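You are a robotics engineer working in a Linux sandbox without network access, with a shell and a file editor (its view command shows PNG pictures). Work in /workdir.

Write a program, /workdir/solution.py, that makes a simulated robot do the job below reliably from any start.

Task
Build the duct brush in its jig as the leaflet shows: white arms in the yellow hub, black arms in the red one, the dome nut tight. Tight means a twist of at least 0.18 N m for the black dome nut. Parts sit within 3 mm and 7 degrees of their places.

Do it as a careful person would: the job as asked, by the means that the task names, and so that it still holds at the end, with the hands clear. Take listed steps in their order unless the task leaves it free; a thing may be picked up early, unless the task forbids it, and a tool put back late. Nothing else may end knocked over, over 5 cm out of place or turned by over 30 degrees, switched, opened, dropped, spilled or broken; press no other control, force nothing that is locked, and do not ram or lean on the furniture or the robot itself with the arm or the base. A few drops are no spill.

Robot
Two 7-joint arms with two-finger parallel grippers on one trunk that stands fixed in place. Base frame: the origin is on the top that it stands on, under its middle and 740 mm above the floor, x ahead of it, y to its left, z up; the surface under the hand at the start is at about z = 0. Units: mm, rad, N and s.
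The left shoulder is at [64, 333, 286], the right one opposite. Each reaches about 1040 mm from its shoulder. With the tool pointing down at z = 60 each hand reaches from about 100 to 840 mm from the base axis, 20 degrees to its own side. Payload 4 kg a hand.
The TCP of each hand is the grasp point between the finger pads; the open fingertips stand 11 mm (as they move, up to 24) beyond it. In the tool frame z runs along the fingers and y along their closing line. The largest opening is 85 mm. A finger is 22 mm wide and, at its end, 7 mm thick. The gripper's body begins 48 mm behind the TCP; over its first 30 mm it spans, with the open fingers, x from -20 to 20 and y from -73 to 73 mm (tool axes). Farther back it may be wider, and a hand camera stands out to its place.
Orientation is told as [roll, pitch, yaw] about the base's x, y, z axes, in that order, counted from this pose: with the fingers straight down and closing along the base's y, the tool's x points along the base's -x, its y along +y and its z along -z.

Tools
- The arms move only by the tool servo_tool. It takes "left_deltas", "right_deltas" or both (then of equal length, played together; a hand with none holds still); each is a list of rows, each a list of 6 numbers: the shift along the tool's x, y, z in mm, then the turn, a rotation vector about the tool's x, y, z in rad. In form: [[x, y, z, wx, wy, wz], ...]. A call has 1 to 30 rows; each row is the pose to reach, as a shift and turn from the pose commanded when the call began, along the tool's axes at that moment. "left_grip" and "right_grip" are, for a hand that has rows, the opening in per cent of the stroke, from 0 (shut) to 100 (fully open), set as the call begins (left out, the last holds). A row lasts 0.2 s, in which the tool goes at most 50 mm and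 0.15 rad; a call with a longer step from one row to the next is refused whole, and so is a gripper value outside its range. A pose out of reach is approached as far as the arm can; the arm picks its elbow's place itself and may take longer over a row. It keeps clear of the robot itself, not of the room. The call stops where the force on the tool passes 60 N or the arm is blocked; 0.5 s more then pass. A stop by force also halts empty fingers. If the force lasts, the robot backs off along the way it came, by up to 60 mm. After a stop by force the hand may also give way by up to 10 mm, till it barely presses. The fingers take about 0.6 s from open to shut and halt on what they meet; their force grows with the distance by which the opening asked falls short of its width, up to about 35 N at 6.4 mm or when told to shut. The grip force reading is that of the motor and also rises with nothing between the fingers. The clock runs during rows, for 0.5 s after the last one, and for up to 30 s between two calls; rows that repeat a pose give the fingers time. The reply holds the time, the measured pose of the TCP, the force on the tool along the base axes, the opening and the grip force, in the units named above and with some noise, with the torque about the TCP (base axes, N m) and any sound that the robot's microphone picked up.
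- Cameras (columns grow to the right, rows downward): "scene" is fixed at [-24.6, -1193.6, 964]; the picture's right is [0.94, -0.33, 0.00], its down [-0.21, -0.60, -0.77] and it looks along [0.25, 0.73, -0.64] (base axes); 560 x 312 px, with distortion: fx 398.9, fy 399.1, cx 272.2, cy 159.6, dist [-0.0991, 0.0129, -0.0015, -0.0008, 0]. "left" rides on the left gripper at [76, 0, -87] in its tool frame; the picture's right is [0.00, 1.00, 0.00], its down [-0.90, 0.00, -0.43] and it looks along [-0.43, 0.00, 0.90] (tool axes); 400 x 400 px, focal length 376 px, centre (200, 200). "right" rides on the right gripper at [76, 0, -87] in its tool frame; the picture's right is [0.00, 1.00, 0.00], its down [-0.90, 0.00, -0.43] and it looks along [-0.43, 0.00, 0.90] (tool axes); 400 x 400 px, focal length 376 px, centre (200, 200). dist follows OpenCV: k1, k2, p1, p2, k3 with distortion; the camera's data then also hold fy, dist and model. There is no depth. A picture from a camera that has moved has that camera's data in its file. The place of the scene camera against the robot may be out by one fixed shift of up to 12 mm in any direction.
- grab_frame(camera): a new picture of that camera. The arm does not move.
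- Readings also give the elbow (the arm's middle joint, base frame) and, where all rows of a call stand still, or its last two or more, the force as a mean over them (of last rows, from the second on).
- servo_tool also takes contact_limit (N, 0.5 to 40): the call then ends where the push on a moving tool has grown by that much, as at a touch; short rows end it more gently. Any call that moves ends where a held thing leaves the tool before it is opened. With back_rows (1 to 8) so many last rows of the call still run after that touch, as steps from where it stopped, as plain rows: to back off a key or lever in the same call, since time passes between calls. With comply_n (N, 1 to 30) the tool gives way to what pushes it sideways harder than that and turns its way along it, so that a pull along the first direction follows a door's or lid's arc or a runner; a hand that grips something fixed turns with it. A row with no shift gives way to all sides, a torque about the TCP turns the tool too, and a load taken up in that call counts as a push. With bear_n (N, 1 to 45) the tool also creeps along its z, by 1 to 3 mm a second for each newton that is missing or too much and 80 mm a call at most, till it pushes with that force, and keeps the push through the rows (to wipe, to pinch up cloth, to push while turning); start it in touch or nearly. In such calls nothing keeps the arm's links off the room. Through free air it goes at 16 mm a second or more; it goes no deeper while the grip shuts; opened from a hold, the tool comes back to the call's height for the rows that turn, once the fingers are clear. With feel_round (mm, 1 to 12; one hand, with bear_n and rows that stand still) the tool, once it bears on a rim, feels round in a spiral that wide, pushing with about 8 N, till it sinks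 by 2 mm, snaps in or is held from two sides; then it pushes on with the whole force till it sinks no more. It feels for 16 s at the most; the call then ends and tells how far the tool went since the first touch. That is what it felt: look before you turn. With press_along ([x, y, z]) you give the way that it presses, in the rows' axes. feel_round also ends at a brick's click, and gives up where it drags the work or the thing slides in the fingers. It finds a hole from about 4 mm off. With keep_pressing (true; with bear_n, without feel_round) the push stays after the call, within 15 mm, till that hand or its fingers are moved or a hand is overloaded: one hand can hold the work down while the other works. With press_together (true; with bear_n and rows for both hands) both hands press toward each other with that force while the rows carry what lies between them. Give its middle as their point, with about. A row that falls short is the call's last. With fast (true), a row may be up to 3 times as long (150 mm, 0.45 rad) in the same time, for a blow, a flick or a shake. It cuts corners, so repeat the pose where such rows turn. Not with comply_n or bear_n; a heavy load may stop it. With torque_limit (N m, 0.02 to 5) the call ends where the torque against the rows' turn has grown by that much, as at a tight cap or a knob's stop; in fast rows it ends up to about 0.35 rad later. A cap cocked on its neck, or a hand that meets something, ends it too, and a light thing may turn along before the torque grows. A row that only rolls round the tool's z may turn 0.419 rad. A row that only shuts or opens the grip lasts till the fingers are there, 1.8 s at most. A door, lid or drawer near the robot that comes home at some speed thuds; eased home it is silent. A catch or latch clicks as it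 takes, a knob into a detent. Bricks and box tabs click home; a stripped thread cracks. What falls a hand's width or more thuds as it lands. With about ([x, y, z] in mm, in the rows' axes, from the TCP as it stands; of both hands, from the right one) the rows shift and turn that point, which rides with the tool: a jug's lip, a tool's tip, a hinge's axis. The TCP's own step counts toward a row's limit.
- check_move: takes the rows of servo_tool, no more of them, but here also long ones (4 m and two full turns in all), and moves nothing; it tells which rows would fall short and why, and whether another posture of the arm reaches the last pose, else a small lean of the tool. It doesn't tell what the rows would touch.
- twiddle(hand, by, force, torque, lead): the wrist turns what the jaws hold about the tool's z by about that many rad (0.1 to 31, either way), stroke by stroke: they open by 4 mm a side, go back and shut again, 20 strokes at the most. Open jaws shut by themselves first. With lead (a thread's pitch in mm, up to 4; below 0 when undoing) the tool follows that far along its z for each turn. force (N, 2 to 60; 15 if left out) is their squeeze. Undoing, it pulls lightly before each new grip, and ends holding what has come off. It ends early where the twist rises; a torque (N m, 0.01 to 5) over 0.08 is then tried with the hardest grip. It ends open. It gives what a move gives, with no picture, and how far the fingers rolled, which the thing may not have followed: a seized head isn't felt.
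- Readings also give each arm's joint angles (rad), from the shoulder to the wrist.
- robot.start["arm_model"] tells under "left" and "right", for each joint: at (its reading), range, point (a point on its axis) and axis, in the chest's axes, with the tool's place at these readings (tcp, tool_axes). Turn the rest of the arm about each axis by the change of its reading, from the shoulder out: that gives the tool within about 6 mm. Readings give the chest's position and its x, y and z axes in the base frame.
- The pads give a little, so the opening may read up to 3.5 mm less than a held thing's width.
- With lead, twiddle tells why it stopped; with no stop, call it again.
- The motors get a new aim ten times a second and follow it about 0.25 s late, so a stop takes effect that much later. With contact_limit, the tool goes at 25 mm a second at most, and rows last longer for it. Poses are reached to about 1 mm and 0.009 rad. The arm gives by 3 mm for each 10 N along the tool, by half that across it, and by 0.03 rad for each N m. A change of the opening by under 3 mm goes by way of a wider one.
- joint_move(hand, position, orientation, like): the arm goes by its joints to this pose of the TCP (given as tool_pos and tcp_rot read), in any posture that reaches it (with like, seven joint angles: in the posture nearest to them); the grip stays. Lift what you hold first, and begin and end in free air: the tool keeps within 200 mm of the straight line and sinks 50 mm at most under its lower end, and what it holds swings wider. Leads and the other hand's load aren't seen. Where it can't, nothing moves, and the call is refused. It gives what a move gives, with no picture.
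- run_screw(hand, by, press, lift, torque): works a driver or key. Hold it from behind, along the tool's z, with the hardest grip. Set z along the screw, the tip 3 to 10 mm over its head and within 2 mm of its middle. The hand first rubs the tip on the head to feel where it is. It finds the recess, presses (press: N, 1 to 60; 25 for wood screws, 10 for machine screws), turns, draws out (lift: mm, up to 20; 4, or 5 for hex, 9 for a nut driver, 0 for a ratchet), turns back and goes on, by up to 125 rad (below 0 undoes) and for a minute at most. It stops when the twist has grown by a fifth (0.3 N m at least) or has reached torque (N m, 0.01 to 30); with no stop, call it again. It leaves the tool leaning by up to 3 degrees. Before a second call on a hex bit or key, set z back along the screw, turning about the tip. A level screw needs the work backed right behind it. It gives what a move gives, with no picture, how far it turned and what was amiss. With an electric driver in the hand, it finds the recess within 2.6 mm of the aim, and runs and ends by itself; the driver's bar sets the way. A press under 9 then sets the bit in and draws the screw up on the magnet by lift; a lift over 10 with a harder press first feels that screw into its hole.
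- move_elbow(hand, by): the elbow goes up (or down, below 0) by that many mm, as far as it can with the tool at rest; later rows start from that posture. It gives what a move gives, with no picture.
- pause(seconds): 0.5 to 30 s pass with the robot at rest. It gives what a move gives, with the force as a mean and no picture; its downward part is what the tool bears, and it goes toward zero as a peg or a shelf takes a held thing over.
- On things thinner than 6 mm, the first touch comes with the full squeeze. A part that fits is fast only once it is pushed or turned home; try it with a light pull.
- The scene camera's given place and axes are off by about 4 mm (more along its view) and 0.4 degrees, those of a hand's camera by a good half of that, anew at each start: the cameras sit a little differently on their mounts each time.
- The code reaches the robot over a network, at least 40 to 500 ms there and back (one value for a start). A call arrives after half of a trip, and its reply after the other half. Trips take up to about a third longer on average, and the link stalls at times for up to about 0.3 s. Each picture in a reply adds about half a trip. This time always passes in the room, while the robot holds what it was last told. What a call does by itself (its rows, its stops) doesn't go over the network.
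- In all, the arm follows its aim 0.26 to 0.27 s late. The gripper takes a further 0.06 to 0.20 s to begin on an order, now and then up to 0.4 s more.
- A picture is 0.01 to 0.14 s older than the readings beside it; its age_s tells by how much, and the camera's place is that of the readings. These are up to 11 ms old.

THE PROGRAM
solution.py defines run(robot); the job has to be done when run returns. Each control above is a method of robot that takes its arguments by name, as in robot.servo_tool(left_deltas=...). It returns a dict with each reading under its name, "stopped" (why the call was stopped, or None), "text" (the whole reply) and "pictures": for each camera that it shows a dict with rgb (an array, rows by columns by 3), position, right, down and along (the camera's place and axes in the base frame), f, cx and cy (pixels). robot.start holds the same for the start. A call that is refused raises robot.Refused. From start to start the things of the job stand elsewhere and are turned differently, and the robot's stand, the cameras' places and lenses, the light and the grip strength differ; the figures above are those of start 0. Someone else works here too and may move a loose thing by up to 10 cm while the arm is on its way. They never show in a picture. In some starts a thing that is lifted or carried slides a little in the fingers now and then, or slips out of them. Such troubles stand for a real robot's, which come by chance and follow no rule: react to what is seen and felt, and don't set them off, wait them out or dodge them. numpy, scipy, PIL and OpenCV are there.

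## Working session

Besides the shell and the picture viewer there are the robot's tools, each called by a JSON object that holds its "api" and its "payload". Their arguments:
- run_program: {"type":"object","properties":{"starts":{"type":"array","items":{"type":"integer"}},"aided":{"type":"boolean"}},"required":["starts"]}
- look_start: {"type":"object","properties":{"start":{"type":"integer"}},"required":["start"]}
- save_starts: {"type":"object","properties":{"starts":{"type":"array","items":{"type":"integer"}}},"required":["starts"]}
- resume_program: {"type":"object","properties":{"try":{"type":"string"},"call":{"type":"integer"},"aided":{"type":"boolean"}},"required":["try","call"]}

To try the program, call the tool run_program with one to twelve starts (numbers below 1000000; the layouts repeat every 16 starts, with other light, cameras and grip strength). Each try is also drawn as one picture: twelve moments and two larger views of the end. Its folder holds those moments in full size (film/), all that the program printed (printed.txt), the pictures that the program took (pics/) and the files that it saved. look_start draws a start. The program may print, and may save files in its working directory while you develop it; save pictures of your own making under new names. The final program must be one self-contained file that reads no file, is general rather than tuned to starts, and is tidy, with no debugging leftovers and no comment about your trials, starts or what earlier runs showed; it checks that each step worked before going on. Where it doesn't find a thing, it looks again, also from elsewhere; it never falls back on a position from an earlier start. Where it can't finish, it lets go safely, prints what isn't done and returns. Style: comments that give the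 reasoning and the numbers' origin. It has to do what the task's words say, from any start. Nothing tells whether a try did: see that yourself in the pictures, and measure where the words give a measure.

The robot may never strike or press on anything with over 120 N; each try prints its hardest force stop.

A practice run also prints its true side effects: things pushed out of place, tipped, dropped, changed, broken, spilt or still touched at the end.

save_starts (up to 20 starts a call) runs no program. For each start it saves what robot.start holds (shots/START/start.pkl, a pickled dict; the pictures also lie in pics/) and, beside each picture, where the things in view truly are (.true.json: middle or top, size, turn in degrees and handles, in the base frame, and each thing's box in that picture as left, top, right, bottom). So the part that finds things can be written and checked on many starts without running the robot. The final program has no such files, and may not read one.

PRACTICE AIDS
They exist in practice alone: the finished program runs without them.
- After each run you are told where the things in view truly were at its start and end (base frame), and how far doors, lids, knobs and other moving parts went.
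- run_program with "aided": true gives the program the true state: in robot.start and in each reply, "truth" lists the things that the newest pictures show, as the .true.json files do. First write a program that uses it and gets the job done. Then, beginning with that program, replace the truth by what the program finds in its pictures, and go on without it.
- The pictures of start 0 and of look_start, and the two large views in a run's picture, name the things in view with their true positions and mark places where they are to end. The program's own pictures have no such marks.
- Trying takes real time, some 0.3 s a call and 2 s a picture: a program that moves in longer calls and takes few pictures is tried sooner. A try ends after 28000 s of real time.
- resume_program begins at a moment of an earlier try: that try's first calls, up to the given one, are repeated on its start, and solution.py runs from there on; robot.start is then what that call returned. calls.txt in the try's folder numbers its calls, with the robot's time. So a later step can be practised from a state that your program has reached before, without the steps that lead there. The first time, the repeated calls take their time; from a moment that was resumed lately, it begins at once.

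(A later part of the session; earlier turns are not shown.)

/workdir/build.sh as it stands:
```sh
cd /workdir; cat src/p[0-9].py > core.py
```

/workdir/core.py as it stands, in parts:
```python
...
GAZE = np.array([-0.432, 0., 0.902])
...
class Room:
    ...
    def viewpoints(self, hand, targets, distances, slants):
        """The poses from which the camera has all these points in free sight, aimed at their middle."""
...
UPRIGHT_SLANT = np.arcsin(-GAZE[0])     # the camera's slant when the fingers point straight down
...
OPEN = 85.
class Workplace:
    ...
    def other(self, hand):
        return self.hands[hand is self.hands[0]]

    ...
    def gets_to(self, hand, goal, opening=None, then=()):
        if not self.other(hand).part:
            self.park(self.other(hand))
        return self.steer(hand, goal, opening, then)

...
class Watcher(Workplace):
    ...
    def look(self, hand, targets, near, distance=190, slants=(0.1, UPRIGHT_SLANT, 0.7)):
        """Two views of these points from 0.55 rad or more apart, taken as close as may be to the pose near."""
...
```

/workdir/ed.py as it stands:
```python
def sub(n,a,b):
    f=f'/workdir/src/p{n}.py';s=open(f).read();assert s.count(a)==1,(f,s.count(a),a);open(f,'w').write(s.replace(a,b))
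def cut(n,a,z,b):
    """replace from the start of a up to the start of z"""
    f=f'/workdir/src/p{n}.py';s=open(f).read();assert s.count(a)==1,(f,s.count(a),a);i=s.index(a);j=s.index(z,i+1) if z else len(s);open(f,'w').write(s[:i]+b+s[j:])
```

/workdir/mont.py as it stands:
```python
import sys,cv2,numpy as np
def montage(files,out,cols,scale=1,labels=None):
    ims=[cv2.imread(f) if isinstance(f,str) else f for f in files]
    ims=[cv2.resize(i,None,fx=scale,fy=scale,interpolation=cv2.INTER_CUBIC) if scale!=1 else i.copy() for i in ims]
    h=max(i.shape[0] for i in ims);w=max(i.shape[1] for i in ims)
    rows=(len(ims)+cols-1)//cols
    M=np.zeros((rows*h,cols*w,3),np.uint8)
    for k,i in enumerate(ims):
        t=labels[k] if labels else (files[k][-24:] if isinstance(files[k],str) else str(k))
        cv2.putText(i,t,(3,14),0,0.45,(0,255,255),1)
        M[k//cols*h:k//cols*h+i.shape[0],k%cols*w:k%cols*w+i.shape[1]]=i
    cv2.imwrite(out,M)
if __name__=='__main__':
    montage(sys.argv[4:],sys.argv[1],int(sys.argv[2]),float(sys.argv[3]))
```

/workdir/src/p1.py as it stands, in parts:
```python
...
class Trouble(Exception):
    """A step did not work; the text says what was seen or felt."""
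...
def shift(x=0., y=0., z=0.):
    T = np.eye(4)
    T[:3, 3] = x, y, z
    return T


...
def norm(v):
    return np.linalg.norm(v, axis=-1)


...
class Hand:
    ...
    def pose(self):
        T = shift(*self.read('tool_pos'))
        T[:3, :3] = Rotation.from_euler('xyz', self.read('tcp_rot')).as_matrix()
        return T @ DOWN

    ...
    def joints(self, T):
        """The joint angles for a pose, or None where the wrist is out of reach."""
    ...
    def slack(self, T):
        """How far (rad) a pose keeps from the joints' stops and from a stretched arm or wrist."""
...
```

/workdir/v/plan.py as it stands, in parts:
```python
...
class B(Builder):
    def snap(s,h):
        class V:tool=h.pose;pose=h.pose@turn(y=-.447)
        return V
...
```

```bash
cd /workdir && cat src/p4.py src/p5.py
```

```text
# ---------------------------------------------------------------- keeping clear

# Room to keep, sideways and above: for a grasp in a tight place, for an easy one, and on the way.
TIGHT, EASY, WIDE = (2, 1), (8, 1), (15, 12)


def skin(piece):
    """Points all over an eight-cornered piece, 6 mm apart on small ones."""
    points = piece.reshape(2, 2, 2, 3)
    for axis in range(3):
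        a, b = np.take(points, [0], axis), np.take(points, [-1], axis)
        steps = np.linspace(0, 1, min(int(norm(b - a).max() / 6) + 2, 8))
        points = np.concatenate([a + (b - a) * s for s in steps], axis)
    inner = np.zeros(points.shape[:3], bool)
    inner[1:-1, 1:-1, 1:-1] = True
    return points[~inner]


@cache
def gripper(*openings):
    """Points on the gripper, in the tool's frame, with the fingers at each of these openings."""
    return np.vstack([skin(piece) for piece in BODY_PIECES + sum((finger_pieces(w) for w in openings), [])])


def bulk(part):
    """Points on and in a part."""
    return np.vstack([piece * s + piece.mean(0) * (1 - s) for piece in part.solids() for s in (1, 0.6, 0.2)])


class Room:
    """What a hand has to keep clear of: the walls, and one height for each spot of the table."""

    def __init__(self, bench, pieces):
        self.grid, self.walls, self.height = bench.grid, bench.walls, bench.height.copy()
        for piece in pieces:
            under = self.grid.footprint(piece)
            self.height[under] = np.maximum(self.height[under], piece[:, 2].max())
        self.widened = {}

    def tops(self, side):
        """The greatest height within this distance of each spot."""
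        if side not in self.widened:
            size = 2 * round(side / self.grid.cell) + 1
            self.widened[side] = cv2.dilate(self.height, cv2.getStructuringElement(cv2.MORPH_ELLIPSE, (size, size)))
        return self.widened[side]

    def inside(self, points, side):
        front, right, left = self.walls
        return points[:, 0].max() < front - side and right + side < points[:, 1].min() and points[:, 1].max() < left - side

    def clear(self, points, margin):
        side, above = margin
        return self.inside(points, side) and (points[:, 2] > self.grid.at(self.tops(side), points) + above).all()

    def admits(self, hand, T, shape, margin):
        """Whether the arm can take this pose with this shape, given in the tool's frame."""
        if hand.slack(T) < 0.05:
            return False
        # The arm's links are 50 mm in radius and stay above all things but the walls.
        return self.inside(np.array(hand.chain(hand.joints(T))[:2]), 55 + margin[0]) and self.clear(apply(T, shape), margin)

    def passes(self, hand, poses, shape, margin):
        for A, B in zip(poses, poses[1:]):
            far, angle = gap(A, B)
            n = int((far + 100 * angle) / 20) + 1
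            if not all(self.admits(hand, between(A, B, (i + 1) / n), shape, margin) for i in range(n)):
                return False
        return True

    def route(self, hand, goal, shape, inward):
        """The lowest way to a pose, or None: straight up, so far towards the table's middle, across, and back down."""
        start = hand.aim
        for level in np.arange(min(start[2, 3], goal[2, 3]), 700, 25):
            above = [shift(z=max(0, level - T[2, 3])) @ T for T in (start, goal)]
            ways = [np.array([380, 0]) - T[:2, 3] for T in above]
            inner = [shift(*way * min(1, inward / (norm(way) + 1))) @ T for way, T in zip(ways, above)]
            if not all(self.admits(hand, T, shape, WIDE) for T in inner):
                continue
            across = hand.path(*inner)
            if self.passes(hand, [inner[0], *across], shape, WIDE) and all(
                    self.passes(hand, ends, shape, (0, WIDE[1])) for ends in zip(above, inner)):
                # The arm follows late; a pose given twice keeps it from cutting that corner.
                return [above[0], inner[0], *across, above[1], above[1], goal]
        return None

    def viewpoints(self, hand, targets, distances, slants):
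        """The poses from which the camera has all these points in free sight, aimed at their middle."""
        poses = []
        for distance, slant, k in product(distances, slants, range(12)):
            T = aiming(np.mean(targets, 0), distance, k * PI / 6, slant)
            sight = np.concatenate([np.linspace(target, apply(T, CAMERA), 30)[4:] for target in targets])
            if hand.slack(T) > 0.15 and self.admits(hand, T, gripper(85), WIDE) and self.clear(sight, TIGHT):
                poses.append(T)
        return poses


UPRIGHT_SLANT = np.arcsin(-GAZE[0])     # the camera's slant when the fingers point straight down


def aiming(target, distance, azimuth, slant):
    """The tool's pose for a look at a point, towards the azimuth and slanted from the vertical."""
    return shift(*target) @ turn(z=azimuth) @ turn(y=UPRIGHT_SLANT - slant) @ DOWN @ shift(*-CAMERA - distance * GAZE)


# ---------------------------------------------------------------- grasps

class Grasp:
    """A way to hold a part. A plain one is fit to build the part in; any other only gets it out of an awkward place."""

    def __init__(self, tips, width, plain, cost):
        self.pose = tips @ DOWN @ shift(z=-fingertip(width))       # the tool in the part's frame
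        self.width, self.plain, self.cost = width, plain, cost


# The width to grip, the height of the fingertips, and how often the grip repeats round the part. Arbor and
# hubs are held on their flats; the fingertips stay 2 to 3 mm above the pockets, the plates and the disc.
GRIPS = dict(jig=(43, 24, 12), arbor=(12, 60, 6), yellow=(24, 18.5, 6), red=(24, 18.5, 6),
             white=(12, 14.5, 2), black=(12, 14.5, 2), disc=(26, 7, 12), nut=(31.4, 4, 12))


@cache
def grasps(kind):
    width, tips, count = GRIPS[kind]
    spins = [turn(z=2 * PI * k / count + (PI / 6 if count == 6 else 0)) for k in range(count)]
    found = [Grasp(shift(z=tips) @ spin, width, True, 0.) for spin in spins]
    if kind == 'arbor':     # a slanted hand holds it lower down, near its centre of mass
        found += [Grasp(shift(z=46) @ spin @ turn(y=pitch) @ shift(z=-4), width, True, 1.5 + abs(pitch))
                  for spin, pitch in product(spins, (-0.8, -0.55, -0.3, 0.3, 0.55, 0.8))]
        return found + [Grasp(shift(z=42) @ spin @ turn(y=pitch) @ shift(z=-7), width, False, 1.)
                        for spin, pitch in product(spins, (-PI / 2, PI / 2))]
    # A finger is 22 mm wide: slanted, its corner reaches lower than its middle.
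    found += [Grasp(shift(z=tips + 11 * np.sin(abs(pitch))) @ spin @ turn(y=pitch), width, False, abs(pitch))
              for spin, pitch in product(spins, (-0.8, -0.55, -0.3, 0.3, 0.55, 0.8))]
    if kind in ARMS:        # by the bristles, from any side
        found += [Grasp(shift(60, 0, 18) @ turn(x=k * PI / 24) @ spin @ turn(y=pitch) @ shift(z=-past), 24., False,
                        1.7 + abs(pitch) - past / 10)
                  for k, spin, pitch, past in product(range(-17, 18), spins, (-0.5, 0, 0.5), (7, 3))]
    if kind == 'nut':       # by its skirt, from the side or from below
        found += [Grasp(shift(z=9) @ spin @ turn(y=pitch) @ shift(z=-past), width, False, 1.)
                  for spin, (pitch, past) in product(spins, ((-PI / 2, 7), (PI / 2, 7), (PI, 9)))]
    return found


def side_by_side(first, second):
    """Whether a second hand can reach in and take this grasp while the first one holds."""
    holder = cKDTree(apply(first.pose, gripper(first.width, first.width + 16)))
    taker = gripper(second.width, second.width + 18)
    return all(holder.query(apply(second.pose @ shift(z=-back), taker))[0].min() > 4 for back in (0, 15, 30))


# ---------------------------------------------------------------- moving about

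# Joint angles that keep an idle arm high above the table and out of the other one's way.
PARKED = np.array([0.1, -0.2, 0, 1.35, 0, 0.9, 0])
OPEN = 85.


class Workplace:
    """The two hands, what is known of the table, and moves that keep clear of it all."""

    def __init__(self, robot):
        self.link = Link(robot)
        self.hands = [Hand(self.link, name) for name in ('left', 'right')]
        self.bench = Bench([hand.shoulder for hand in self.hands])
        self.loose, self.built = [], []

    def other(self, hand):
        return self.hands[hand is self.hands[0]]

    def room(self, without=(), extra=()):
        return Room(self.bench, [piece for part in self.loose + self.built if part not in without
                                 for piece in part.solids()] + list(extra))

    def steer(self, hand, goal, opening=None, then=()):
        """Takes a hand to a pose from which it can go on through the poses then; returns False if there is no way."""
        other = self.other(hand)
        extra = [] if other.parked else BODY_PIECES + finger_pieces(other.width)
        if other.part:
            extra = extra + Part(other.part.kind, other.hold).solids()
        room = self.room(extra=[apply(other.pose, piece) for piece in extra])
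        shape = gripper(round(hand.width), round(opening or hand.width))
        if hand.part:
            shape = np.vstack([shape, bulk(Part(hand.part.kind, hand.hold))])
        for inward in (0, 60, 150):
            route = room.route(hand, goal, shape, inward)
            # Within 300 mm of the line between the shoulders the arm may meet the trunk or the other arm.
            if route and (min(T[0, 3] for T in route) > 300 or hand.can_follow(route + list(then))):
                hand.parked = False
                if opening and opening > hand.width + 3 and gap(hand.aim, route[0])[0] > 1:
                    hand.go(route[0])       # the fingers open only once they are clear
                hand.go(*route, grip=opening if opening and abs(opening - hand.width) > 3 else None)
                return True
        return False

    def park(self, hand):
        if not hand.parked:
            if not self.steer(hand, hand.chain(PARKED)[2]):
                raise Trouble(f'the {hand.name} hand has no clear way up')
            self.straighten(hand)
            hand.parked = True

    def gets_to(self, hand, goal, opening=None, then=()):
        if not self.other(hand).part:
            self.park(self.other(hand))
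        return self.steer(hand, goal, opening, then)

    def travel(self, hand, goal, opening=None):
        if not self.gets_to(hand, goal, opening):
            raise Trouble(f'the {hand.name} hand has no clear way')

    @staticmethod
    def straighten(hand):
        """The elbow wanders sideways as the tool turns, in the end into the wall; this sets it back."""
        if abs(hand.read('joint angles')[2]) > 0.2:
            hand.swing(hand.aim)

    def get_ready(self):
        """Takes both arms from their first postures to the parked one."""
        for hand in self.hands:
            hand.go(shift(z=max(0, 390 - hand.aim[2, 3])) @ hand.aim, grip=OPEN)
        for hand in self.hands[::-1]:
            hand.swing(hand.chain(PARKED)[2])
            hand.parked = True


# ---------------------------------------------------------------- looking

# The leaflet's steps.
ORDER = ['arbor', 'yellow', *['white'] * 6, 'red', *['black'] * 6, 'disc', 'nut']
FOUND = 0.42        # the least support of a part that is really there


def upright_pivot(part):
    """The pose in a part's frame that lies in its middle, with the base's axes."""
    return inv(part.pose) @ shift(*part.middle)


class Watcher(Workplace):
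    """Finds the parts and follows the work with the hand cameras."""

    def snap(self, hand):
        return View(*hand.shot(), hand.cast, hand.mount)

    def overview(self):
        """Pictures of the whole table from 480 mm, as (hand, shot): rows of two, outward as far as the table goes."""
        shots = []
        for hand in sorted(self.hands, key=lambda hand: hand.parked):
            rows, mine = [110., 330.], []
            while rows:
                y = rows.pop(0)
                for x, slant in ((230, 0.2), (520, 0.))[::1 if len(mine) % 4 else -1]:
                    self.travel(hand, aiming((x, hand.side * y, 0), 480 / np.cos(slant), PI, slant), OPEN)
                    mine.append(hand.shot())
                if not rows:
                    if hand.mount is None:
                        hand.cast = colour_cast([shot[0] for shot in mine])
                    maps, _ = self.bench.grid.mosaic([View(*shot, hand.cast, hand.mount) for shot in mine], ['green'], 0.)
                    edge = table_edges(self.bench.grid, maps['green'])[2 if hand.side > 0 else 1] * hand.side
                    if edge > y + 200:
                        rows.append(min(y + 220, edge - 130))
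                        if hand.side > 0:
                            self.bench.walls[2] = max(self.bench.walls[2], edge)
            shots += [(hand, shot) for shot in mine]
        return shots

    def first_survey(self):
        shots = self.overview()
        views = [View(*shot, hand.cast, None) for hand, shot in shots]
        self.bench.learn(views)
        self.list_parts(views)
        if not self.built:
            raise Trouble('the jig is not to be seen')
        for hand in sorted(self.hands, key=lambda hand: hand.parked):
            self.calibrate(hand)
        for view, (hand, _) in zip(views, shots):
            view.place(hand.mount)
        self.bench.learn(views)
        self.list_parts(views)

    def survey(self):
        self.list_parts([View(*shot, hand.cast, hand.mount) for hand, shot in self.overview()])

    def list_parts(self, views):
        left = (['jig'] + ORDER)[len(self.built):]
        found = self.bench.search(views, {kind: left.count(kind) for kind in NAMES}, [], self.built)
        self.built += [part for part in found if part.kind == 'jig']
        self.loose = [part for part in found if part.kind != 'jig']

    def calibrate(self, hand):
        """Finds how the camera sits on its mount: only the right way do views from all round agree on the jig."""
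        room, jig = self.room(), self.built[0]
        near = room.viewpoints(hand, [jig.middle], (200,), (UPRIGHT_SLANT,))
        far = room.viewpoints(hand, [jig.middle], (340,), (0.2,))
        near, far = (sorted(poses, key=lambda T: hand.joints(T)[6]) for poses in (near, far))
        if len(near) < 4 or not far:
            raise Trouble(f'the {hand.name} camera cannot get round the jig')
        hand.mount, views = None, []
        for T in far[:1] + [near[round(i)] for i in np.linspace(0, len(near) - 1, 5)] + far[-1:]:
            if self.gets_to(hand, T, OPEN):
                views.append(self.snap(hand))
        seen = self.bench.search(views, {'jig': 1}, [], [], jig.middle)
        mount = [shift()]
        for radii in ((26, 16, 8, 4), (4, 3, 2, 1.5)):
            seen = [fit(part, views, LEVEL * [1, 1, 1, 1, 1, 1e-3], radii, lines=outlines(part)[:3], mount=mount)
                    for part in seen]
        if not seen or seen[0].support < FOUND:
            raise Trouble(f"the {hand.name} camera's views of the jig do not agree")
        hand.mount = mount[0]
        jig.pose = measure(seen[0], views).pose
        self.straighten(hand)

    def look(self, hand, targets, near, distance=190, slants=(0.1, UPRIGHT_SLANT, 0.7)):
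        """Two views of these points from 0.55 rad or more apart, taken as close as may be to the pose near."""
        room, q, views = self.room(), hand.joints(near), []
        for distances, slants in (((distance,), slants), ((distance, distance + 70), (-0.2, 0.1, 0.3, 0.6, 0.85))):
            for T in sorted(room.viewpoints(hand, targets, distances, slants), key=lambda T: norm(hand.joints(T) - q)):
                if all(view.pose[:3, 2] @ T[:3, :3] @ GAZE < np.cos(0.55) for view in views) and self.gets_to(hand, T, OPEN):
                    views.append(self.snap(hand))
                    if len(views) == 2:
                        return views
        raise Trouble(f'the {hand.name} camera cannot get a look')

    def overlook(self, hand, point):
        """A list with one view from high above, which shows 200 mm all round the point."""
        for slant in (0., 0.25, 0.5):
            poses = self.room().viewpoints(hand, [point + 100 * UP], (320,), (slant,))
            for T in sorted(poses, key=lambda T: norm(hand.joints(T) - hand.joints(hand.aim))):
                if self.gets_to(hand, T, OPEN):
                    return [self.snap(hand)]
        return []

    def locate(self, part, looker):
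        """Measures a loose part from close by, following it if it was moved; looker gives the hand and its next pose."""
        for _ in range(4):
            hand, near = looker(part)
            targets = apply(part.pose, [[0, 0, 20], [80, 0, 20]]) if part.kind in ARMS else [part.middle]
            # The arbor's flats and the nut's dome show best from the side.
            views = self.look(hand, targets, near, **dict(slants=(0.7,)) if part.kind in ('arbor', 'nut') else {})
            wanted = ({part.kind: 1}, [other for other in self.loose if other is not part], self.built, part.middle)
            seen = self.bench.search(views, *wanted) or self.bench.search(views + self.overlook(hand, part.middle), *wanted)
            if not seen:
                break
            centred = norm(seen[0].middle[:2] - part.middle[:2]) < 30
            measured = measure(seen[0], views) if centred else seen[0]
            part.pose = (measured if measured.support > FOUND else seen[0]).pose
            if measured.support > FOUND:
                return
        self.loose.remove(part)
        raise Trouble(f'the {NAMES[part.kind]} is not where it was')

    @property
    def top(self):
        """The topmost plate of the work."""
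        return [part for part in self.built if part.kind in ('jig', 'disc', *HUBS)][-1]

    def covers(self, part):
        """What can hide a built part from above: the arbor, and all that was built in after it."""
        later = self.built[self.built.index(part) + 1:]
        return [piece for other in self.built if other is not part and (other in later or other.kind == 'arbor')
                for piece in other.solids()]

    def follow(self, views, covers=()):
        """Moves the work to where the views show its top plate; the jig is loose, and gives way to a push."""
        top = self.top
        seen = fit(top, views, [10, 10, 1e-3, 1e-4, 1e-4, 0.05 if top.kind in HUBS else 1e-4], (12, 6, 3, 2, 1.5),
                   self.covers(top) + list(covers))
        if seen.support < FOUND:
            return False
        self.carry_work(seen.pose)
        return True

    def look_at_work(self, hand):
        return self.look(hand, [apply(self.top.pose, [0, 0, 30])], hand.aim, 220, (0.15, UPRIGHT_SLANT))

    def find_work(self, hand):
        """Finds the work anew, in case it was moved."""
        top = self.top
        for _ in range(3):
            views = self.overlook(hand, top.middle)
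            grid = Grid(top.middle[:2] - 200, top.middle[:2] + 200, 1.5)
            maps, _ = grid.mosaic(views, MOSAIC_MAPS, top.pose[2, 3] + 12)
            for seen in find(grid, maps, {top.kind: 1}, 1 - norm(grid.xy - top.middle[:2]) / 600):
                self.carry_work(shift(*seen.pose[:2, 3] - top.pose[:2, 3]) @ top.pose)
            views = self.look_at_work(hand)
            seen = measure(top, views, self.covers(top))
            if seen.support > FOUND:
                spin = wrap(heading(seen.pose) - heading(top.pose), PI / 3)
                if top.kind == 'jig' and len(self.built) > 1:       # the arbor hides the socket, and shows the turn
                    spin = wrap(heading(measure(self.built[1], views).pose) - heading(self.built[1].pose), PI / 3)
                return self.carry_work(shift(*seen.pose[:2, 3] - top.pose[:2, 3]) @ top.pose @ turn(z=spin))
        raise Trouble('the work is not where it was')

    def carry_work(self, pose):
        """Notes that the work has moved as a whole, its top plate to this pose."""
        change = pose @ inv(self.top.pose)
        for part in self.built:
            part.pose = change @ part.pose

    @staticmethod
    def check_hold(hand, view):
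        """Measures how the part sits in the fingers; the pads leave it free to slide and to pivot between them."""
        part = Part(hand.part.kind, view.tool @ hand.hold)
        pads = inv(hand.hold) @ shift(z=15)
        seen = fit(part, [view], [4, 0.5, 2, 0.01, 0.1, 0.04 if part.kind in HUBS else 0.01], (14, 8, 4, 2, 1.5), pivot=pads)
        if seen.support < FOUND:
            raise Trouble(f'the {NAMES[part.kind]} does not sit in the fingers as it should')
        hand.hold = inv(view.tool) @ seen.pose
```

```bash
cd /workdir && cat src/p6.py src/p7.py
```

```text
# ---------------------------------------------------------------- handling parts

BRUSH_RADIUS, BRUSH_TOP = 124., 110.


def run_up(kind):
    """How far back along the fingers a grasp begins: enough to have them above the part."""
    return 70. if kind == 'arbor' else 45.


class Handler(Watcher):
    """Picks parts up, passes them from hand to hand, and puts them down."""

    def picks(self, part, room, plain):
        """The plain or the other ways to pick a part up, best first, as (hand, grasp, opening)."""
        options = []
        for hand, grasp in product(self.hands, grasps(part.kind)):
            T = part.pose @ grasp.pose
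            if grasp.plain != plain or T[2, 2] > -0.6 or hand.slack(T) < 0.1:
                continue
            steps = [T @ shift(z=-s * run_up(part.kind)) for s in (0, 0.3, 0.6, 1)]
            for cost, spare, margin in ((0, 18, EASY), (0.7, 18, TIGHT), (1.5, 9, TIGHT)):
                shape = gripper(grasp.width, grasp.width + spare)
                if all(room.admits(hand, step, shape, margin) for step in steps):
                    cost += (grasp.cost + 3 * (1 + T[2, 2]) + 2 * max(0, 0.5 - hand.slack(T)) + 0.2 * hand.parked
                             + 0.04 * abs(hand.joints(T)[6]) + abs(T[1, 3] - hand.shoulder[1]) / 1000
                             + 1.5 * part.tried.count((hand, grasp)))
                    options.append((cost, hand, grasp, grasp.width + spare))
                    break
        return [option[1:] for option in sorted(options, key=lambda option: option[0])]

    def looker(self, part):
        """The hand that is likely to pick a part up, and its pose for that."""
        room = self.room([part])
        for hand, grasp, _ in self.picks(part, room, True) or self.picks(part, room, False):
            return hand, part.pose @ grasp.pose
        hand = min(self.hands, key=lambda hand: abs(norm(hand.shoulder[:2] - part.middle[:2]) - 400))
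        return hand, hand.chain(PARKED)[2]

    @staticmethod
    def close_on(hand, T, part, grasp):
        """Goes gently to the grasp's pose and shuts the fingers."""
        back = hand.aim
        hand.move(T, step=5, contact_limit=5)
        trouble = f'the fingers met something {gap(hand.pose, T)[0]:.0f} mm short of the {NAMES[part.kind]}'
        if gap(hand.pose, T)[0] < 3.5:
            opening = hand.width
            hand.grip(0)
            # The pads give by up to 3.5 mm; a hexagon caught on its corners is up to 3.7 mm wider.
            if abs(hand.width - grasp.width) < 4.5:
                miss = inv(hand.pose) @ T
                hand.part, hand.grasp, hand.hold = part, grasp, shift(miss[0, 3], 0, miss[2, 3]) @ inv(grasp.pose)
                return
            trouble = f'the fingers shut to {hand.width:.0f} mm on the {NAMES[part.kind]}'
            hand.grip(opening)
        hand.move(back, step=15)
        raise Trouble(trouble)

    def reach_for(self, part, hand, grasp, opening):
        """Takes hold of a part where it lies, after a last look from just above it; False if the arm cannot get there."""
        T = part.pose @ grasp.pose
        part.tried.append((hand, grasp))
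        if not self.gets_to(hand, T @ shift(z=-run_up(part.kind)), opening, [T]):
            return False
        seen = fit(part, [self.snap(hand)], [4, 4, 0.2, 1e-3, 1e-3, 0.02], (8, 4, 2, 1.5), pivot=upright_pivot(part))
        if seen.support < FOUND or norm(seen.middle - part.middle) > 5:
            part.tried.pop()
            raise Trouble(f'the {NAMES[part.kind]} no longer lies under the hand')
        part.pose = seen.pose
        self.close_on(hand, part.pose @ grasp.pose, part, grasp)
        return True

    def pick(self, part, hand, grasp, opening):
        if not self.reach_for(part, hand, grasp, opening):
            return False
        self.loose.remove(part)
        hand.go(shift(z=25) @ hand.aim, step=7)
        self.still_held(hand)
        return True

    @staticmethod
    def holds(hand):
        return hand.part is not None and hand.width > hand.grasp.width - 5

    def still_held(self, hand):
        if not self.holds(hand):
            raise Trouble(f'the {NAMES[hand.part.kind]} has slipped out of the fingers')

    @staticmethod
    def let_go(hand, spare=16, back=30):
        """Opens the fingers, backs off, and returns the part at the pose in which it was left."""
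        part, hand.part = hand.part, None
        part.pose = hand.pose @ hand.hold
        hand.grip(hand.grasp.width + spare)
        hand.move(hand.aim @ shift(z=-back), step=10)
        return part

    def meeting(self, giver, first, second, part):
        """The lowest pose in free air at which the giver can offer the part to the other hand, or None."""
        taker = self.other(giver)
        room = self.room([part])
        shapes = [np.vstack([gripper(grasp.width + 18), bulk(Part(part.kind, inv(grasp.pose)))]) for grasp in (first, second)]
        # Each hand points across from its own side, so that the two arms stay apart.
        turns = []
        for tilt, swing, k in product((0.8, 1.2, PI / 2), (0, -0.4, 0.4), range(12)):
            A = turn(z=swing) @ turn(x=-giver.side * tilt) @ turn(z=k * PI / 6) @ DOWN
            B = A @ inv(first.pose) @ second.pose
            if B[1, 2] * giver.side > 0.5 and B[2, 2] < 0.05:
                turns.append((A, B))
        for z in (110, 170, 230, 290):
            options = []
            for x, y, poses in product((320, 400), (-200, -100, 0, 100, 200), turns):
                poses = [shift(x, y, z) @ T for T in poses]
                slack = min(hand.slack(T) for hand, T in zip((giver, taker), poses))
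                if slack > 0.15 and all(room.admits(hand, T @ shift(z=-back), shape, WIDE) for back in (0, 70)
                                        for hand, T, shape in zip((giver, taker), poses, shapes)):
                    options.append((slack, poses[0]))
            if options:
                return max(options, key=lambda option: option[0])[1]
        return None

    def hand_over(self, giver, pose, second):
        taker, part = self.other(giver), giver.part
        self.travel(giver, pose)
        T = giver.pose @ giver.hold @ second.pose
        self.travel(taker, T @ shift(z=-70), second.width + 18)
        self.still_held(giver)
        self.close_on(taker, T, part, second)
        self.let_go(giver, back=70)
        self.still_held(taker)
        self.park(giver)

    def take(self, part, suits):
        """Gets a part into a hand with a grasp that suits, if need be by way of the other hand. Returns that hand."""
        room, picks = self.room([part]), []
        for plain in (True, False):
            picks += self.picks(part, room, plain)
            for hand, grasp, opening in picks:
                if grasp.plain == plain and suits(hand, grasp) and self.pick(part, hand, grasp, opening):
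                    return hand
        for (hand, first, opening), second in product(picks, grasps(part.kind)):
            if (second.cost == 0 and first.pose[:3, 2] @ second.pose[:3, 2] < 0.4 and side_by_side(first, second)
                    and suits(self.other(hand), second) and (pose := self.meeting(hand, first, second, part)) is not None
                    and self.pick(part, hand, first, opening)):
                self.hand_over(hand, pose, second)
                return self.other(hand)
        return None

    def brush(self):
        """The room that the finished brush will take."""
        return apply(self.built[0].pose, ring(BRUSH_RADIUS, BRUSH_TOP))

    def free_spot(self, hand, part, hold, near):
        """The tool's pose for standing a part on a flat, open spot close to the pose near, or None.

        There it can be picked up with a plain grasp, even once the brush is finished.
        """
        if hold[2, 2] > -0.6:       # the hand would have to come from the side
            return None
        room, grid = self.room([part], [self.brush()]), self.bench.grid
        centred = shift(*-Part(part.kind, shift()).middle[:2])
        ground = ndimage.binary_erosion(self.bench.open, iterations=14) & (grid.xy[..., 0] > 170)
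        spots = grid.xy[::10, ::10][(ground & (room.tops(34) < 10))[::10, ::10]]
        ways = [(norm(xy - near[:2, 3]) + 30 * abs(wrap(k * PI / 6 - heading(near))), xy, k)
                for xy, k in product(spots, range(12))]
        for _, xy, k in sorted(ways, key=lambda way: way[0]):
            level = grid.at(room.height, xy)
            there = Part(part.kind, shift(*xy, level) @ turn(z=k * PI / 6) @ centred)
            T = there.pose @ inv(hold)
            if hand.slack(T) < 0.25:
                continue
            under = bulk(there)
            if (grid.at(ground, under).all() and grid.at(room.tops(30), under).max() < level + 10
                    and grid.at(room.height, under).min() == level == grid.at(room.tops(6), under).max()
                    and room.admits(hand, T, gripper(round(GRIPS[part.kind][0]), 45), (8, -3))
                    and all(any(taker.slack(there.pose @ grasp.pose) > 0.25 and grasp.pose[0, 0] * way > 0
                                for taker, grasp, _ in self.picks(there, room, True)) for way in (1, -1))):
                return T
        return None

    def put_down(self, hand):
        """Stands the held part on a free spot."""
        part = hand.part
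        T = self.free_spot(hand, part, hand.hold, hand.pose @ hand.hold)
        if T is None:
            raise Trouble(f'there is no free spot for the {NAMES[part.kind]}')
        self.travel(hand, shift(z=25) @ T)
        self.still_held(hand)
        hand.move(shift(z=-10) @ T, step=4, contact_limit=4)
        self.loose.append(self.let_go(hand, back=run_up(part.kind)))
        part.tried.clear()

    def set_aside(self, part):
        hand = self.take(part, lambda hand, grasp: self.free_spot(hand, part, inv(grasp.pose), part.pose) is not None)
        if hand is None:
            raise Trouble(f'no hand can get at the {NAMES[part.kind]}')
        self.put_down(hand)


# ---------------------------------------------------------------- building

# For each part on the axis: what it rests on, and how far its foot lies above that one's foot.
RESTS = dict(arbor=('jig', 20), yellow=('arbor', 27), red=('yellow', 28), disc=('red', 28), nut=('disc', 17))
HUB_OF = dict(white='yellow', black='red')
# How far above its place each part first meets the work: the socket's rim, the arbor's tip or the pocket's rim.
ENTRY = dict(arbor=22, yellow=88, red=60, disc=32, nut=15, white=12, black=12)
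THREAD = 7.2        # the nut meets the thread this far above its place
PITCH = 1.25        # M8
TORQUE = 0.3        # N m; well over the 0.18 asked for, as the reading is only good to about 0.03
HOVER = 150.        # a part's foot at this height clears the arbor's tip by 15 mm


class Builder(Handler):
    def find(self, kind):
        return next(part for part in self.built if part.kind == kind)

    def places(self, kind):
        """Where the next part of a kind may go, as (the part it rests on, its pose in that one's frame)."""
        if kind not in ARMS:
            below, rise = RESTS[kind]
            return [(self.find(below), shift(z=rise) @ turn(z=k * PI / 3)) for k in range(6)]
        hub = self.find(HUB_OF[kind])
        empty = [pocket for pocket in POCKETS[hub.kind]
                 if all(gap(hub.pose @ pocket, arm.pose)[0] > 15 for arm in self.built if arm.kind == kind)]
        # The pockets that point at loose parts are filled last, when most of those are gone.
        return [(hub, max(empty, key=lambda pocket: min(norm(apply(hub.pose @ pocket, [80, 0, 0])[:2] - part.middle[:2])
                                                        for part in self.loose)))]

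    def best_place(self, hand, hold, places):
        """Of these places the one that the hand reaches with most to spare, holding a part like this; or None."""
        room, shape, options = self.room(self.built), gripper(12, 40), []
        for place in places:
            T = place[0].pose @ place[1] @ inv(hold)
            poses = T, shift(z=110) @ T
            if all(room.admits(hand, pose, shape, EASY) for pose in poses):
                slack = min(hand.slack(pose) for pose in poses)
                options.append((min(slack, 0.7) - 0.03 * abs(hand.joints(T)[6]), slack, place))
        return max((option for option in options if option[1] > 0.15), key=lambda option: option[0], default=[None])[-1]

    def make_room(self, arm, place):
        """Sets aside the loose parts that would be hard to get at once an arm is in this place."""
        new = Part(arm.kind, place[0].pose @ place[1])
        for part in [part for part in self.loose if part is not arm]:
            distance = cKDTree(bulk(new)[:, :2]).query(bulk(part)[:, :2])[0].min()
            if distance < 22 or distance < 80 and not self.picks(part, self.room([part], new.solids()), True):
                self.locate(part, self.looker)
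                self.set_aside(part)

    def clear_corners(self):
        """Sets aside what lies so close to the basket that the hand has to lean over the jig to get it."""
        for part in self.loose[:]:
            if part.middle[0] > self.top.middle[0] and norm(part.middle - self.top.middle) < 260 and not self.picks(
                    part, self.room([part]), True):
                self.locate(part, self.looker)
                self.set_aside(part)

    def free_the_jig(self):
        """Slides the jig, by as little as will do, to where the brush's bristles clear the basket."""
        jig, grid, bare = self.built[0], self.bench.grid, Room(self.bench, [])
        tall = ndimage.distance_transform_edt(bare.height < 40) * grid.cell
        bumps = ndimage.distance_transform_edt(bare.height < 1) * grid.cell
        if grid.at(tall, jig.middle) > BRUSH_RADIUS + 4:
            return
        spots = grid.xy[(tall > BRUSH_RADIUS + 8) & (bumps > min(70, grid.at(bumps, jig.middle) - 2))]
        way = shift(*spots[norm(spots - jig.middle[:2]).argmin()] - jig.middle[:2])
        swept = grid.footprint(np.vstack([jig.solids()[0], apply(way, jig.solids()[0])]), 10)
        for part in [part for part in self.loose if grid.at(swept, bulk(part)).any()]:
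            self.locate(part, self.looker)
            self.set_aside(part)
        for hand, grasp, opening in self.picks(jig, self.room([jig]), True):
            # Its boss is a cone, which slips out of the fingers when lifted; so it is slid, with about 5 N.
            if hand.slack(way @ jig.pose @ grasp.pose) > 0.1 and self.reach_for(jig, hand, grasp, opening):
                hand.move(way @ hand.aim, step=4, contact_limit=20)
                self.let_go(hand)
                jig.pose = shift(*jig.pose[:2, 3], self.level) @ turn(z=heading(jig.pose))
                self.find_work(hand)
                break
        if grid.at(tall, jig.middle) < BRUSH_RADIUS + 4:
            raise Trouble('the jig stands too near the basket')

    def fetch(self, part, places):
        """Gets a part into a hand that can build it in, by way of a better spot if it lies awkwardly."""
        for _ in range(3):
            self.locate(part, self.looker)
            hand = self.take(part, lambda hand, grasp: grasp.plain and self.best_place(hand, inv(grasp.pose), places))
            if hand:
                return hand
            self.set_aside(part)
        raise Trouble(f'no hand can take the {NAMES[part.kind]} to its place')

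    def line_up(self, hand, place):
        """Brings the held part over its place, measuring part and work in one picture. Returns the tool's final pose."""
        below, there = place
        raised = below.pose @ there
        raised = shift(z=(80 if hand.part.kind == 'arbor' else HOVER) - raised[2, 3]) @ raised @ inv(hand.hold)
        # The work shows above the held part when its axis lies 16 degrees above the picture's middle.
        eye, ray = apply(raised, CAMERA), (raised @ turn(y=np.radians(16)))[:3, :3] @ GAZE
        miss = self.top.middle - (eye + ray * (self.top.middle[2] - eye[2]) / ray[2])
        self.travel(hand, shift(*miss) @ raised)
        self.still_held(hand)
        view = self.snap(hand)
        self.check_hold(hand, view)
        if not self.follow([view], Part(hand.part.kind, view.tool @ hand.hold).solids()):
            self.work_in_doubt = True
            raise Trouble('the work is not where it was')
        T = below.pose @ there @ inv(hand.hold)
        over, entry = shift(z=hand.aim[2, 3] - T[2, 3]) @ T, shift(z=ENTRY[hand.part.kind] + 5) @ T
        hand.go(over, over, entry, step=20)
        return T

    @staticmethod
    def press(hand, rows, **options):
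        """Plays the rows while pressing straight down with 8 N."""
        hand.servo(rows, bear_n=8, press_along=(-hand.aim[2, :3]).tolist(), **options)

    def twist(self, hand):
        """Turns a hexagon to and fro, ever wider, under a light push, until it sinks into its mate."""
        level, angle = hand.pose[2, 3], 0.
        for end in np.radians([7, -7, 18, -18, 32, -32]):
            while abs(end - angle) > 1e-3:
                step = np.clip(end - angle, -0.13, 0.13)
                axis = shift(*(hand.pose @ hand.hold)[:3, 3])
                self.press(hand, [axis @ turn(z=step * s) @ inv(axis) @ hand.aim for s in (0.25, 0.5, 0.75, 1)])
                angle += step
                if hand.pose[2, 3] < level - 3:
                    return

    def seat(self, hand, T):
        """Lowers the held part until it rests at the pose T, feeling its way where it sticks."""
        kind = hand.part.kind
        for attempt in range(6):
            touched = hand.move(shift(z=T[2, 3] - 5 - hand.aim[2, 3]) @ hand.aim, step=4, contact_limit=6)
            self.still_held(hand)
            short = hand.pose[2, 3] - T[2, 3]
            if not touched:
                raise Trouble(f'the {NAMES[kind]} met nothing at its place')
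            if short < (3 if kind == 'nut' else 2):
                return
            # A hub past the arbor's tip can only stick on the hexagon's corners.
            if kind in HUBS and short < ENTRY[kind] - 10 or kind == 'arbor' and short > 15 and attempt % 2:
                self.twist(hand)
            else:
                self.press(hand, [hand.aim] * 3, feel_round=4 + attempt)
            hand.move(shift(z=1.5) @ hand.aim)
        raise Trouble(f'the {NAMES[kind]} sticks {short:.0f} mm above its place')

    def tighten(self, hand, T):
        """Runs the nut down and tightens it; T is the tool's pose once it is down."""
        for _ in range(6):
            stopped = self.link.call('twiddle', hand=hand.name, by=25, lead=PITCH, force=15, torque=TORQUE)['stopped']
            hand.aim = hand.pose
            if stopped and 'torque asked for' in stopped:
                if hand.pose[2, 3] > T[2, 3] + 3:
                    raise Trouble(f'the nut is stiff {hand.pose[2, 3] - T[2, 3]:.0f} mm above the disc')
                return
        raise Trouble('the nut does not get tight')

    def inspect(self, hand, part, goal):
        """Checks in two pictures that a part just released sits at its goal, and counts it as built."""
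        part.pose = shift(*goal[:3, 3]) @ turn(z=heading(goal if part.kind in ARMS else part.pose))
        self.built.append(part)
        views = self.look_at_work(hand)
        if part is not self.top:
            self.follow(views)
        seen = fit(part, views, [3, 3, 6, 0.05, 0.1, 0.1], (8, 4, 2, 1.5), self.covers(part) if part is self.top else [])
        off = seen.pose[:3, 3] - part.pose[:3, 3]
        if seen.support < FOUND or abs(off[2]) > 2.2 or lean(seen.pose) > 0.1 or part is not self.top and norm(off) > 3:
            self.built.remove(part)
            self.loose.append(part)
            part.pose = seen.pose
            raise Trouble(f'the {NAMES[part.kind]} does not sit in its place')
        if part is self.top:
            self.follow(views)
        self.straighten(hand)

    def add(self, kind):
        """One step of the leaflet."""
        if len(self.loose) < self.listed or not any(part.kind == kind for part in self.loose):
            self.survey()
            self.listed = len(self.loose)
        # Those nearest to the work go first, before the brush grows over them.
        part = min((part for part in self.loose if part.kind == kind), default=None,
                   key=lambda part: norm(part.middle[:2] - self.top.middle[:2]))
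        if part is None:
            raise Trouble(f'no {NAMES[kind]} is to be seen')
        places = self.places(kind)
        if kind in ARMS:
            self.make_room(part, places[0])
        hand = self.fetch(part, places)
        place = self.best_place(hand, hand.hold, places) or places[0]
        T = self.line_up(hand, place)
        self.seat(hand, shift(z=THREAD * (kind == 'nut')) @ T)
        if kind == 'nut':
            self.tighten(hand, T)
        self.let_go(hand, spare=9)
        self.inspect(hand, part, place[0].pose @ place[1])
        self.listed -= 1

    def recover(self):
        """Gets both hands empty and the work found again."""
        for hand in self.hands:
            if self.holds(hand):
                self.put_down(hand)
            elif hand.part:
                # It will have come to rest somewhere below the hand.
                part, hand.part = hand.part, None
                part.pose = shift(*hand.pose[:2, 3])
                self.loose.append(part)
        if self.work_in_doubt:
            self.find_work(min(self.hands, key=lambda hand: hand.parked))
            self.work_in_doubt = False

    def persist(self, step, *arguments):
        """Tries a step up to six times."""
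        for attempt in range(6):
            try:
                if attempt:
                    self.recover()
                return step(*arguments)
            except Trouble as trouble:
                print(f'Trying again: {trouble}.')
        raise Trouble('six tries did not get past this')

    def build(self):
        self.work_in_doubt = False
        self.get_ready()
        self.persist(self.first_survey)
        self.listed, self.level = len(self.loose), self.built[0].pose[2, 3]
        self.persist(self.free_the_jig)
        self.persist(self.clear_corners)
        for kind in ORDER:
            self.persist(self.add, kind)
        for hand in self.hands:
            self.park(hand)


def run(robot):
    builder = Builder(robot)
    try:
        builder.build()
        print('The brush is built and its nut is tight.')
    except Trouble as trouble:
        print(f'Not done ({trouble}): ' + ', '.join(NAMES[kind] for kind in ORDER[max(0, len(builder.built) - 1):]))
```

```bash
cd /workdir && sed -n 1,42p src/p3.py; cat v/plan.py; cat dv.py; ls; ls runs | tail -5
```

```text
# ---------------------------------------------------------------- measuring parts
# A part is measured by laying the outlines of its pieces on the edges in the pictures. An outline is
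# (corners, map, sharp, covers): the map is higher inside than outside (None: any edge will do), a sharp
# outline is finished on the plain colour edge, and covers are pieces that can hide it.

def hub_outlines(kind):
    return [(SOLIDS[kind][0], kind, True, []), (ring(48.7, 15.7), None, True, [])] + [
        (apply(pocket, box((-8.2, 8.2), (-6.2, 6.2), [11.7])), 'dark', True, [SOLIDS[kind][1]])
        for pocket in POCKETS[kind]]


def arm_outlines(kind, up):
    """The bristles, and the block's face that looks up; its edges are bevelled by 0.8 mm."""
    face = (box((-7.7, 7.7), (-5.6, 5.6), [23.3]) if abs(up[1]) < 0.7 else
            box((-7.8, 7.8), [5.4 * np.sign(up[1])], (0.4, 23.6)))
    return [(face, 'white', True, [BRISTLES]), (BRISTLES, kind + ' fuzz', False, [BLOCK])]


def outlines(part):
    kind, solids = part.kind, SOLIDS[part.kind]
    if kind == 'jig':
        return [(solids[0], 'blue', False, []), (ring(65, 15, n=64), None, True, []),
                (ring(20, 42), None, True, []), (hexagon(42, across=12.1), 'dark', True, [])]
    if kind in HUBS:
        return hub_outlines(kind)
    if kind in ARMS:
        return arm_outlines(kind, part.pose[2, :3])
    if kind == 'disc':
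        return [(solids[0], 'grey', True, []), (ring(12.8, 16.8), None, True, []), (ring(7.5, 16.5), None, True, [])]
    if kind == 'nut':
        return [(DOME, 'black', True, [])]
    stub, flange, shaft, neck = solids
    if part.upright:        # the upright shaft mirrors the table; only flange and thread stand out
        return [(ring(15.8, 26.6), 'white', True, [shaft, neck]), (ring(3.9, 102, 114.5, n=12), 'white', True, [])]
    return [(stub, 'white', False, [flange]), (flange, 'white', False, [stub, shaft]),
            (shaft, 'white', False, [flange, neck]), (neck, 'white', True, [shaft])]


def hull(view, points):
    """The corners on a piece's outline in a picture, their pixels, and the outward normals of its sides."""
import sys; sys.path.insert(0,'/workdir')
from dv import *
import core,traceback
W=pickle.load(open('data/worlds.pkl','rb'))
class Fake:
    class Refused(Exception):pass
    def __init__(s,i): s.start=pickle.load(open(f'shots/{i}/start.pkl','rb'));s.rows=0;s.calls=0
    def setp(s,h,T):
        return {h+'_tool_pos':T[:3,3],h+'_tcp_rot':Rotation.from_matrix((T@DOWN)[:3,:3]).as_euler('xyz'),h+'_joint angles':np.zeros(7),'stopped':None}
    def servo_tool(s,**k):
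        h=[h for h in s.b.hands if h.name+'_deltas' in k][0];r=k[h.name+'_deltas'];s.rows+=len(r);s.calls+=1
        o=s.setp(h.name,h.aim@shift(*r[-1][:3])@turn(*r[-1][3:]))
        if h.name+'_grip' in k:o[h.name+'_gripper_width']=max(k[h.name+'_grip']*.85,s.w)
        return o
    def check_move(s,**k):s.calls+=.3;return dict(text='')
    def joint_move(s,hand,position,orientation,like):
        T=shift(*position);T[:3,:3]=Rotation.from_euler('xyz',orientation).as_matrix();return s.setp(hand,T@DOWN)
def fakefit(part,*a,**k):
    p=Part(part.kind,part.pose);p.support=1;return p
core.fit=fakefit;core.measure=fakefit
class B(Builder):
    def snap(s,h):
        class V:tool=h.pose;pose=h.pose@turn(y=-.447)
        return V
    def first_survey(s):
        b=s.bench;b.height,b.table,b.open,b.walls,P=W[s.i];P=[Part(*p) for p in P]
        s.built=[p for p in P if p.kind=='jig'];s.loose=[p for p in P if p.kind!='jig']
        b.search=lambda views,wanted,loose,built,around:[Part(s.cur.kind,s.cur.pose)]
    def locate(s,p,l):s.cur=p;Builder.locate(s,p,l)
    def find_work(s,h):s.look_at_work(h);log.append('JIG->%s'%s.built[0].middle[:2].round())
    def close_on(s,h,T,p,g):
        s.link.robot.w=g.width;Builder.close_on(h,T,p,g)
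        log.append(h.name[0].upper()+p.kind[:3]+('' if g.cost==0 else '*%.1f'%g.cost))
    def put_down(s,h):
        p=h.part;Builder.put_down(s,h);p.pose=shift(z=10)@p.pose;log.append('>aside%s'%p.middle[:2].round())
    def seat(s,h,T):h.move(T)
    def tighten(s,h,T):h.move(T)
    def persist(s,step,*a):return step(*a)
for i in map(int,sys.argv[1:]) if sys.argv[1:] else range(16):
    log=[];r=Fake(i);r.w=0;b=B(r);b.i=i;r.b=b;t=time.process_time()
    try:b.build()
    except Trouble as e:
        p=b.cur;print('  cur',desc(p),p.pose[:3,3],'walls',b.bench.walls,[(h.name,h.aim[:3,3]) for h in b.hands]);rooms=b.room([p])
        for pl in(True,False):print('  picks',[(h.name,round(g.cost,1),o) for h,g,o in b.picks(p,rooms,pl)][:8])
        for h,room in [(h,rooms) for h in b.hands]:
          R=[]
          for g in grasps(p.kind):
            T=p.pose@g.pose
            if T[2,2]<-.6 and h.slack(T)>0:
                P=apply(T,gripper(g.width,g.width+9));d=P[:,2]-room.grid.at(room.tops(2),P);R.append((round(d.min(),1),round(h.slack(T),2),g.plain,round(np.degrees(np.arccos(-T[2,2]))),P[d.argmin()].round().tolist()))
          print('  ',h.name,*sorted(R)[::-1][:4],sep='\n      ')
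        log.append('FAIL %s'%e+str([l.name for l in traceback.extract_tb(e.__traceback__)]))
    print(i,'cpu %.0f sim %.0f'%(time.process_time()-t,r.rows*.2+r.calls*.9),' '.join(log).replace('. ',',').replace('.]',']'),flush=True)
import sys,pickle,time; sys.path.insert(0,'/workdir')
from core import *
from mont import montage
np.set_printoptions(precision=2,suppress=True,linewidth=200)
D=np.radians
def toolpose(rd,h):
    T=shift(*rd[h+'_tool_pos']);T[:3,:3]=Rotation.from_euler('xyz',rd[h+'_tcp_rot']).as_matrix();return T@DOWN
def survey(i):
    L,S,T=pickle.load(open(f'/workdir/data/survey{i}.pkl','rb'))
    cast={h:colour_cast([s[1] for s in S if s[0]==h]) for h in('left','right')}
    return [View(c,toolpose(rd,h),rd[h+'_gripper_width'],cast[h],shift()) for h,c,rd in S],T,cast
def mountT(m): return shift(*m[:3])@turn(*m[3:]/100)
def close(i,name):
    cast=survey(i)[2];M=pickle.load(open('/workdir/data/mounts.pkl','rb'))[i]
    return [View(c,toolpose(rd,h),rd[h+'_gripper_width'],cast[h],mountT(M[h])) for h,n,c,rd in pickle.load(open(f'/workdir/data/close{i}.pkl','rb'))[1] if n==name]
def kindof(n): return [k for k in('jig','arbor','yellow','red','white','nut','disc','black') if k in n.replace('cover','')][0]
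def show(im): return np.uint8(np.clip(im,0,1)*255).swapaxes(0,1)[::-1,::-1].copy()
def draw(part,views,lines=None,covers=(),size=400):
    out=[]
    for v in views:
        im=np.uint8(np.clip(v.rgb[...,::-1]*130,0,255));pts=[trace(v,part.pose,o,covers)[1] for o in (lines or outlines(part))];u=np.vstack(pts)
        c=(u.max(0)+u.min(0))/2 if len(u) else np.array([200,200]);r=max(50,np.ptp(u,axis=0).max()/2+15) if len(u) else 200;k=size/2/r
        im=cv2.warpAffine(im,np.array([[k,0,size/2-k*c[0]],[0,k,size/2-k*c[1]]]),(size,size),flags=cv2.INTER_CUBIC)
        for a in u:cv2.circle(im,tuple(np.round((a-c)*k+size/2).astype(int).tolist()),1,(255,0,255),-1)
        out.append(im)
    return out
def desc(p): return f"{p.kind} {p.middle} yaw {np.degrees(heading(p.pose)):.1f} lean {np.degrees(lean(p.pose)):.1f} sup {getattr(p,'support',0):.2f}"
__pycache__
build.sh
core.py
data
dv.py
ed.py
lib0.py
meas.py
mont.py
ortho.py
pics
runs
shots
solution.py
src
start0
v
xp.py
010_start8
011_start8
012_start8
013_start1
013_start5
```

```bash
cd /workdir && python - <<'E'
from ed import *
sub(6,"""            if grasp.plain != plain or T[2, 2] > -0.6 or hand.slack(T) < 0.1:
""","""            # A stretched arm must still be able to lift the part over its neighbours.
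            if grasp.plain != plain or T[2, 2] > -0.6 or min(hand.slack(T), hand.slack(shift(z=70) @ T)) < 0.1:
""")
cut(5,"    def look(self, hand, targets, near","    def overlook",'''    def look(self, hand, targets, near, distance=190, slants=(0.1, UPRIGHT_SLANT, 0.7)):
        """Two views of these points from 0.55 rad or more apart, taken as close as may be to the pose near."""
        room, q, views = self.room(), hand.joints(near), []
        wider = (distance, distance + 70), (-0.2, 0.1, 0.3, 0.6, 0.85)
        for hand, choice in ((hand, ((distance,), slants)), (hand, wider), (self.other(hand), wider)):
            for T in sorted(room.viewpoints(hand, targets, *choice), key=lambda T: norm(hand.joints(T) - q)):
                if all(view.pose[:3, 2] @ T[:3, :3] @ GAZE < np.cos(0.55) for view in views) and self.gets_to(hand, T, OPEN):
                    views.append(self.snap(hand))
                    if len(views) == 2:
                        return views
        raise Trouble('no camera can get a look')

''')
E
sh build.sh; (OMP_NUM_THREADS=1 python v/plan.py 5 14 &  OMP_NUM_THREADS=1 python v/plan.py 6 0; wait)
```

```text
  cur nut [387. 505.  17.] yaw 0.0 lean 166.0 sup 0.00 [387.   509.04  33.19] walls [np.float64(738.0), -2000.0, np.float64(648.0)] [('left', array([432.65, 425.93, 138.43])), ('right', array([ 535.75, -287.7 ,  683.81]))]
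  picks []
  picks []
  
      left
      (np.float64(13.1), np.float64(0.43), False, 14, [403.0, 515.0, 13.0])
      (np.float64(13.1), np.float64(0.37), False, 14, [371.0, 515.0, 13.0])
      (np.float64(10.7), np.float64(0.43), False, 14, [401.0, 525.0, 11.0])
      (np.float64(10.7), np.float64(0.43), False, 14, [401.0, 525.0, 11.0])
  
      right
6 cpu 14 sim 896 Rarb*1.8 Lyel*0.3 >aside[580,480] Lyel Lwhi Rwhi Lwhi*0.3 >aside[340,320] Rwhi Lwhi Lwhi Rbla >aside[340,280] Lwhi Lred Lbla Lbla Lbla Rbla Lbla Lbla >aside[ 260,-320] Lbla Rdis FAIL no hand can get at the dome nut['<module>', 'build', 'persist', 'add', 'fetch', 'set_aside']
5 cpu 22 sim 1012 Lwhi*1.0 Rwhi >aside[ 360,-140] Rbla*1.0 >aside[ 300,-220] Larb Lyel*0.3 >aside[420,600] Lyel Rwhi Rwhi Lwhi Lwhi Rwhi Rbla >aside[ 360,-120] Rbla >aside[200,100] Lwhi Lred Rbla Rbla Rbla Rbla Lbla Lbla Rdis*0.3 >aside[ 380,-220] Ldis Lnut
0 cpu 19 sim 1028 Lwhi*1.0 >aside[600,260] Lbla*0.3 >aside[560,120] Larb Ryel Rwhi*1.0 Lwhi Rwhi Rwhi >aside[240,120] Rwhi Rwhi Rwhi Lbla >aside[400,140] Lwhi Rred*0.3 >aside[ 320,-640] Rred Lbla Rbla*0.6 >aside[ 260,-340] Lbla Rbla Rbla Rbla Lbla Rdis Rnut
14 cpu 13 sim 878 Larb Lyel Lwhi Rwhi Lwhi*0.6 >aside[280,360] Rwhi Lwhi Lwhi Lwhi*0.6 >aside[280,360] Rwhi Lred Lbla Lbla Lbla Lbla Lbla Rbla*1.0 >aside[ 420,-120] Rbla Rdis Lnut
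```

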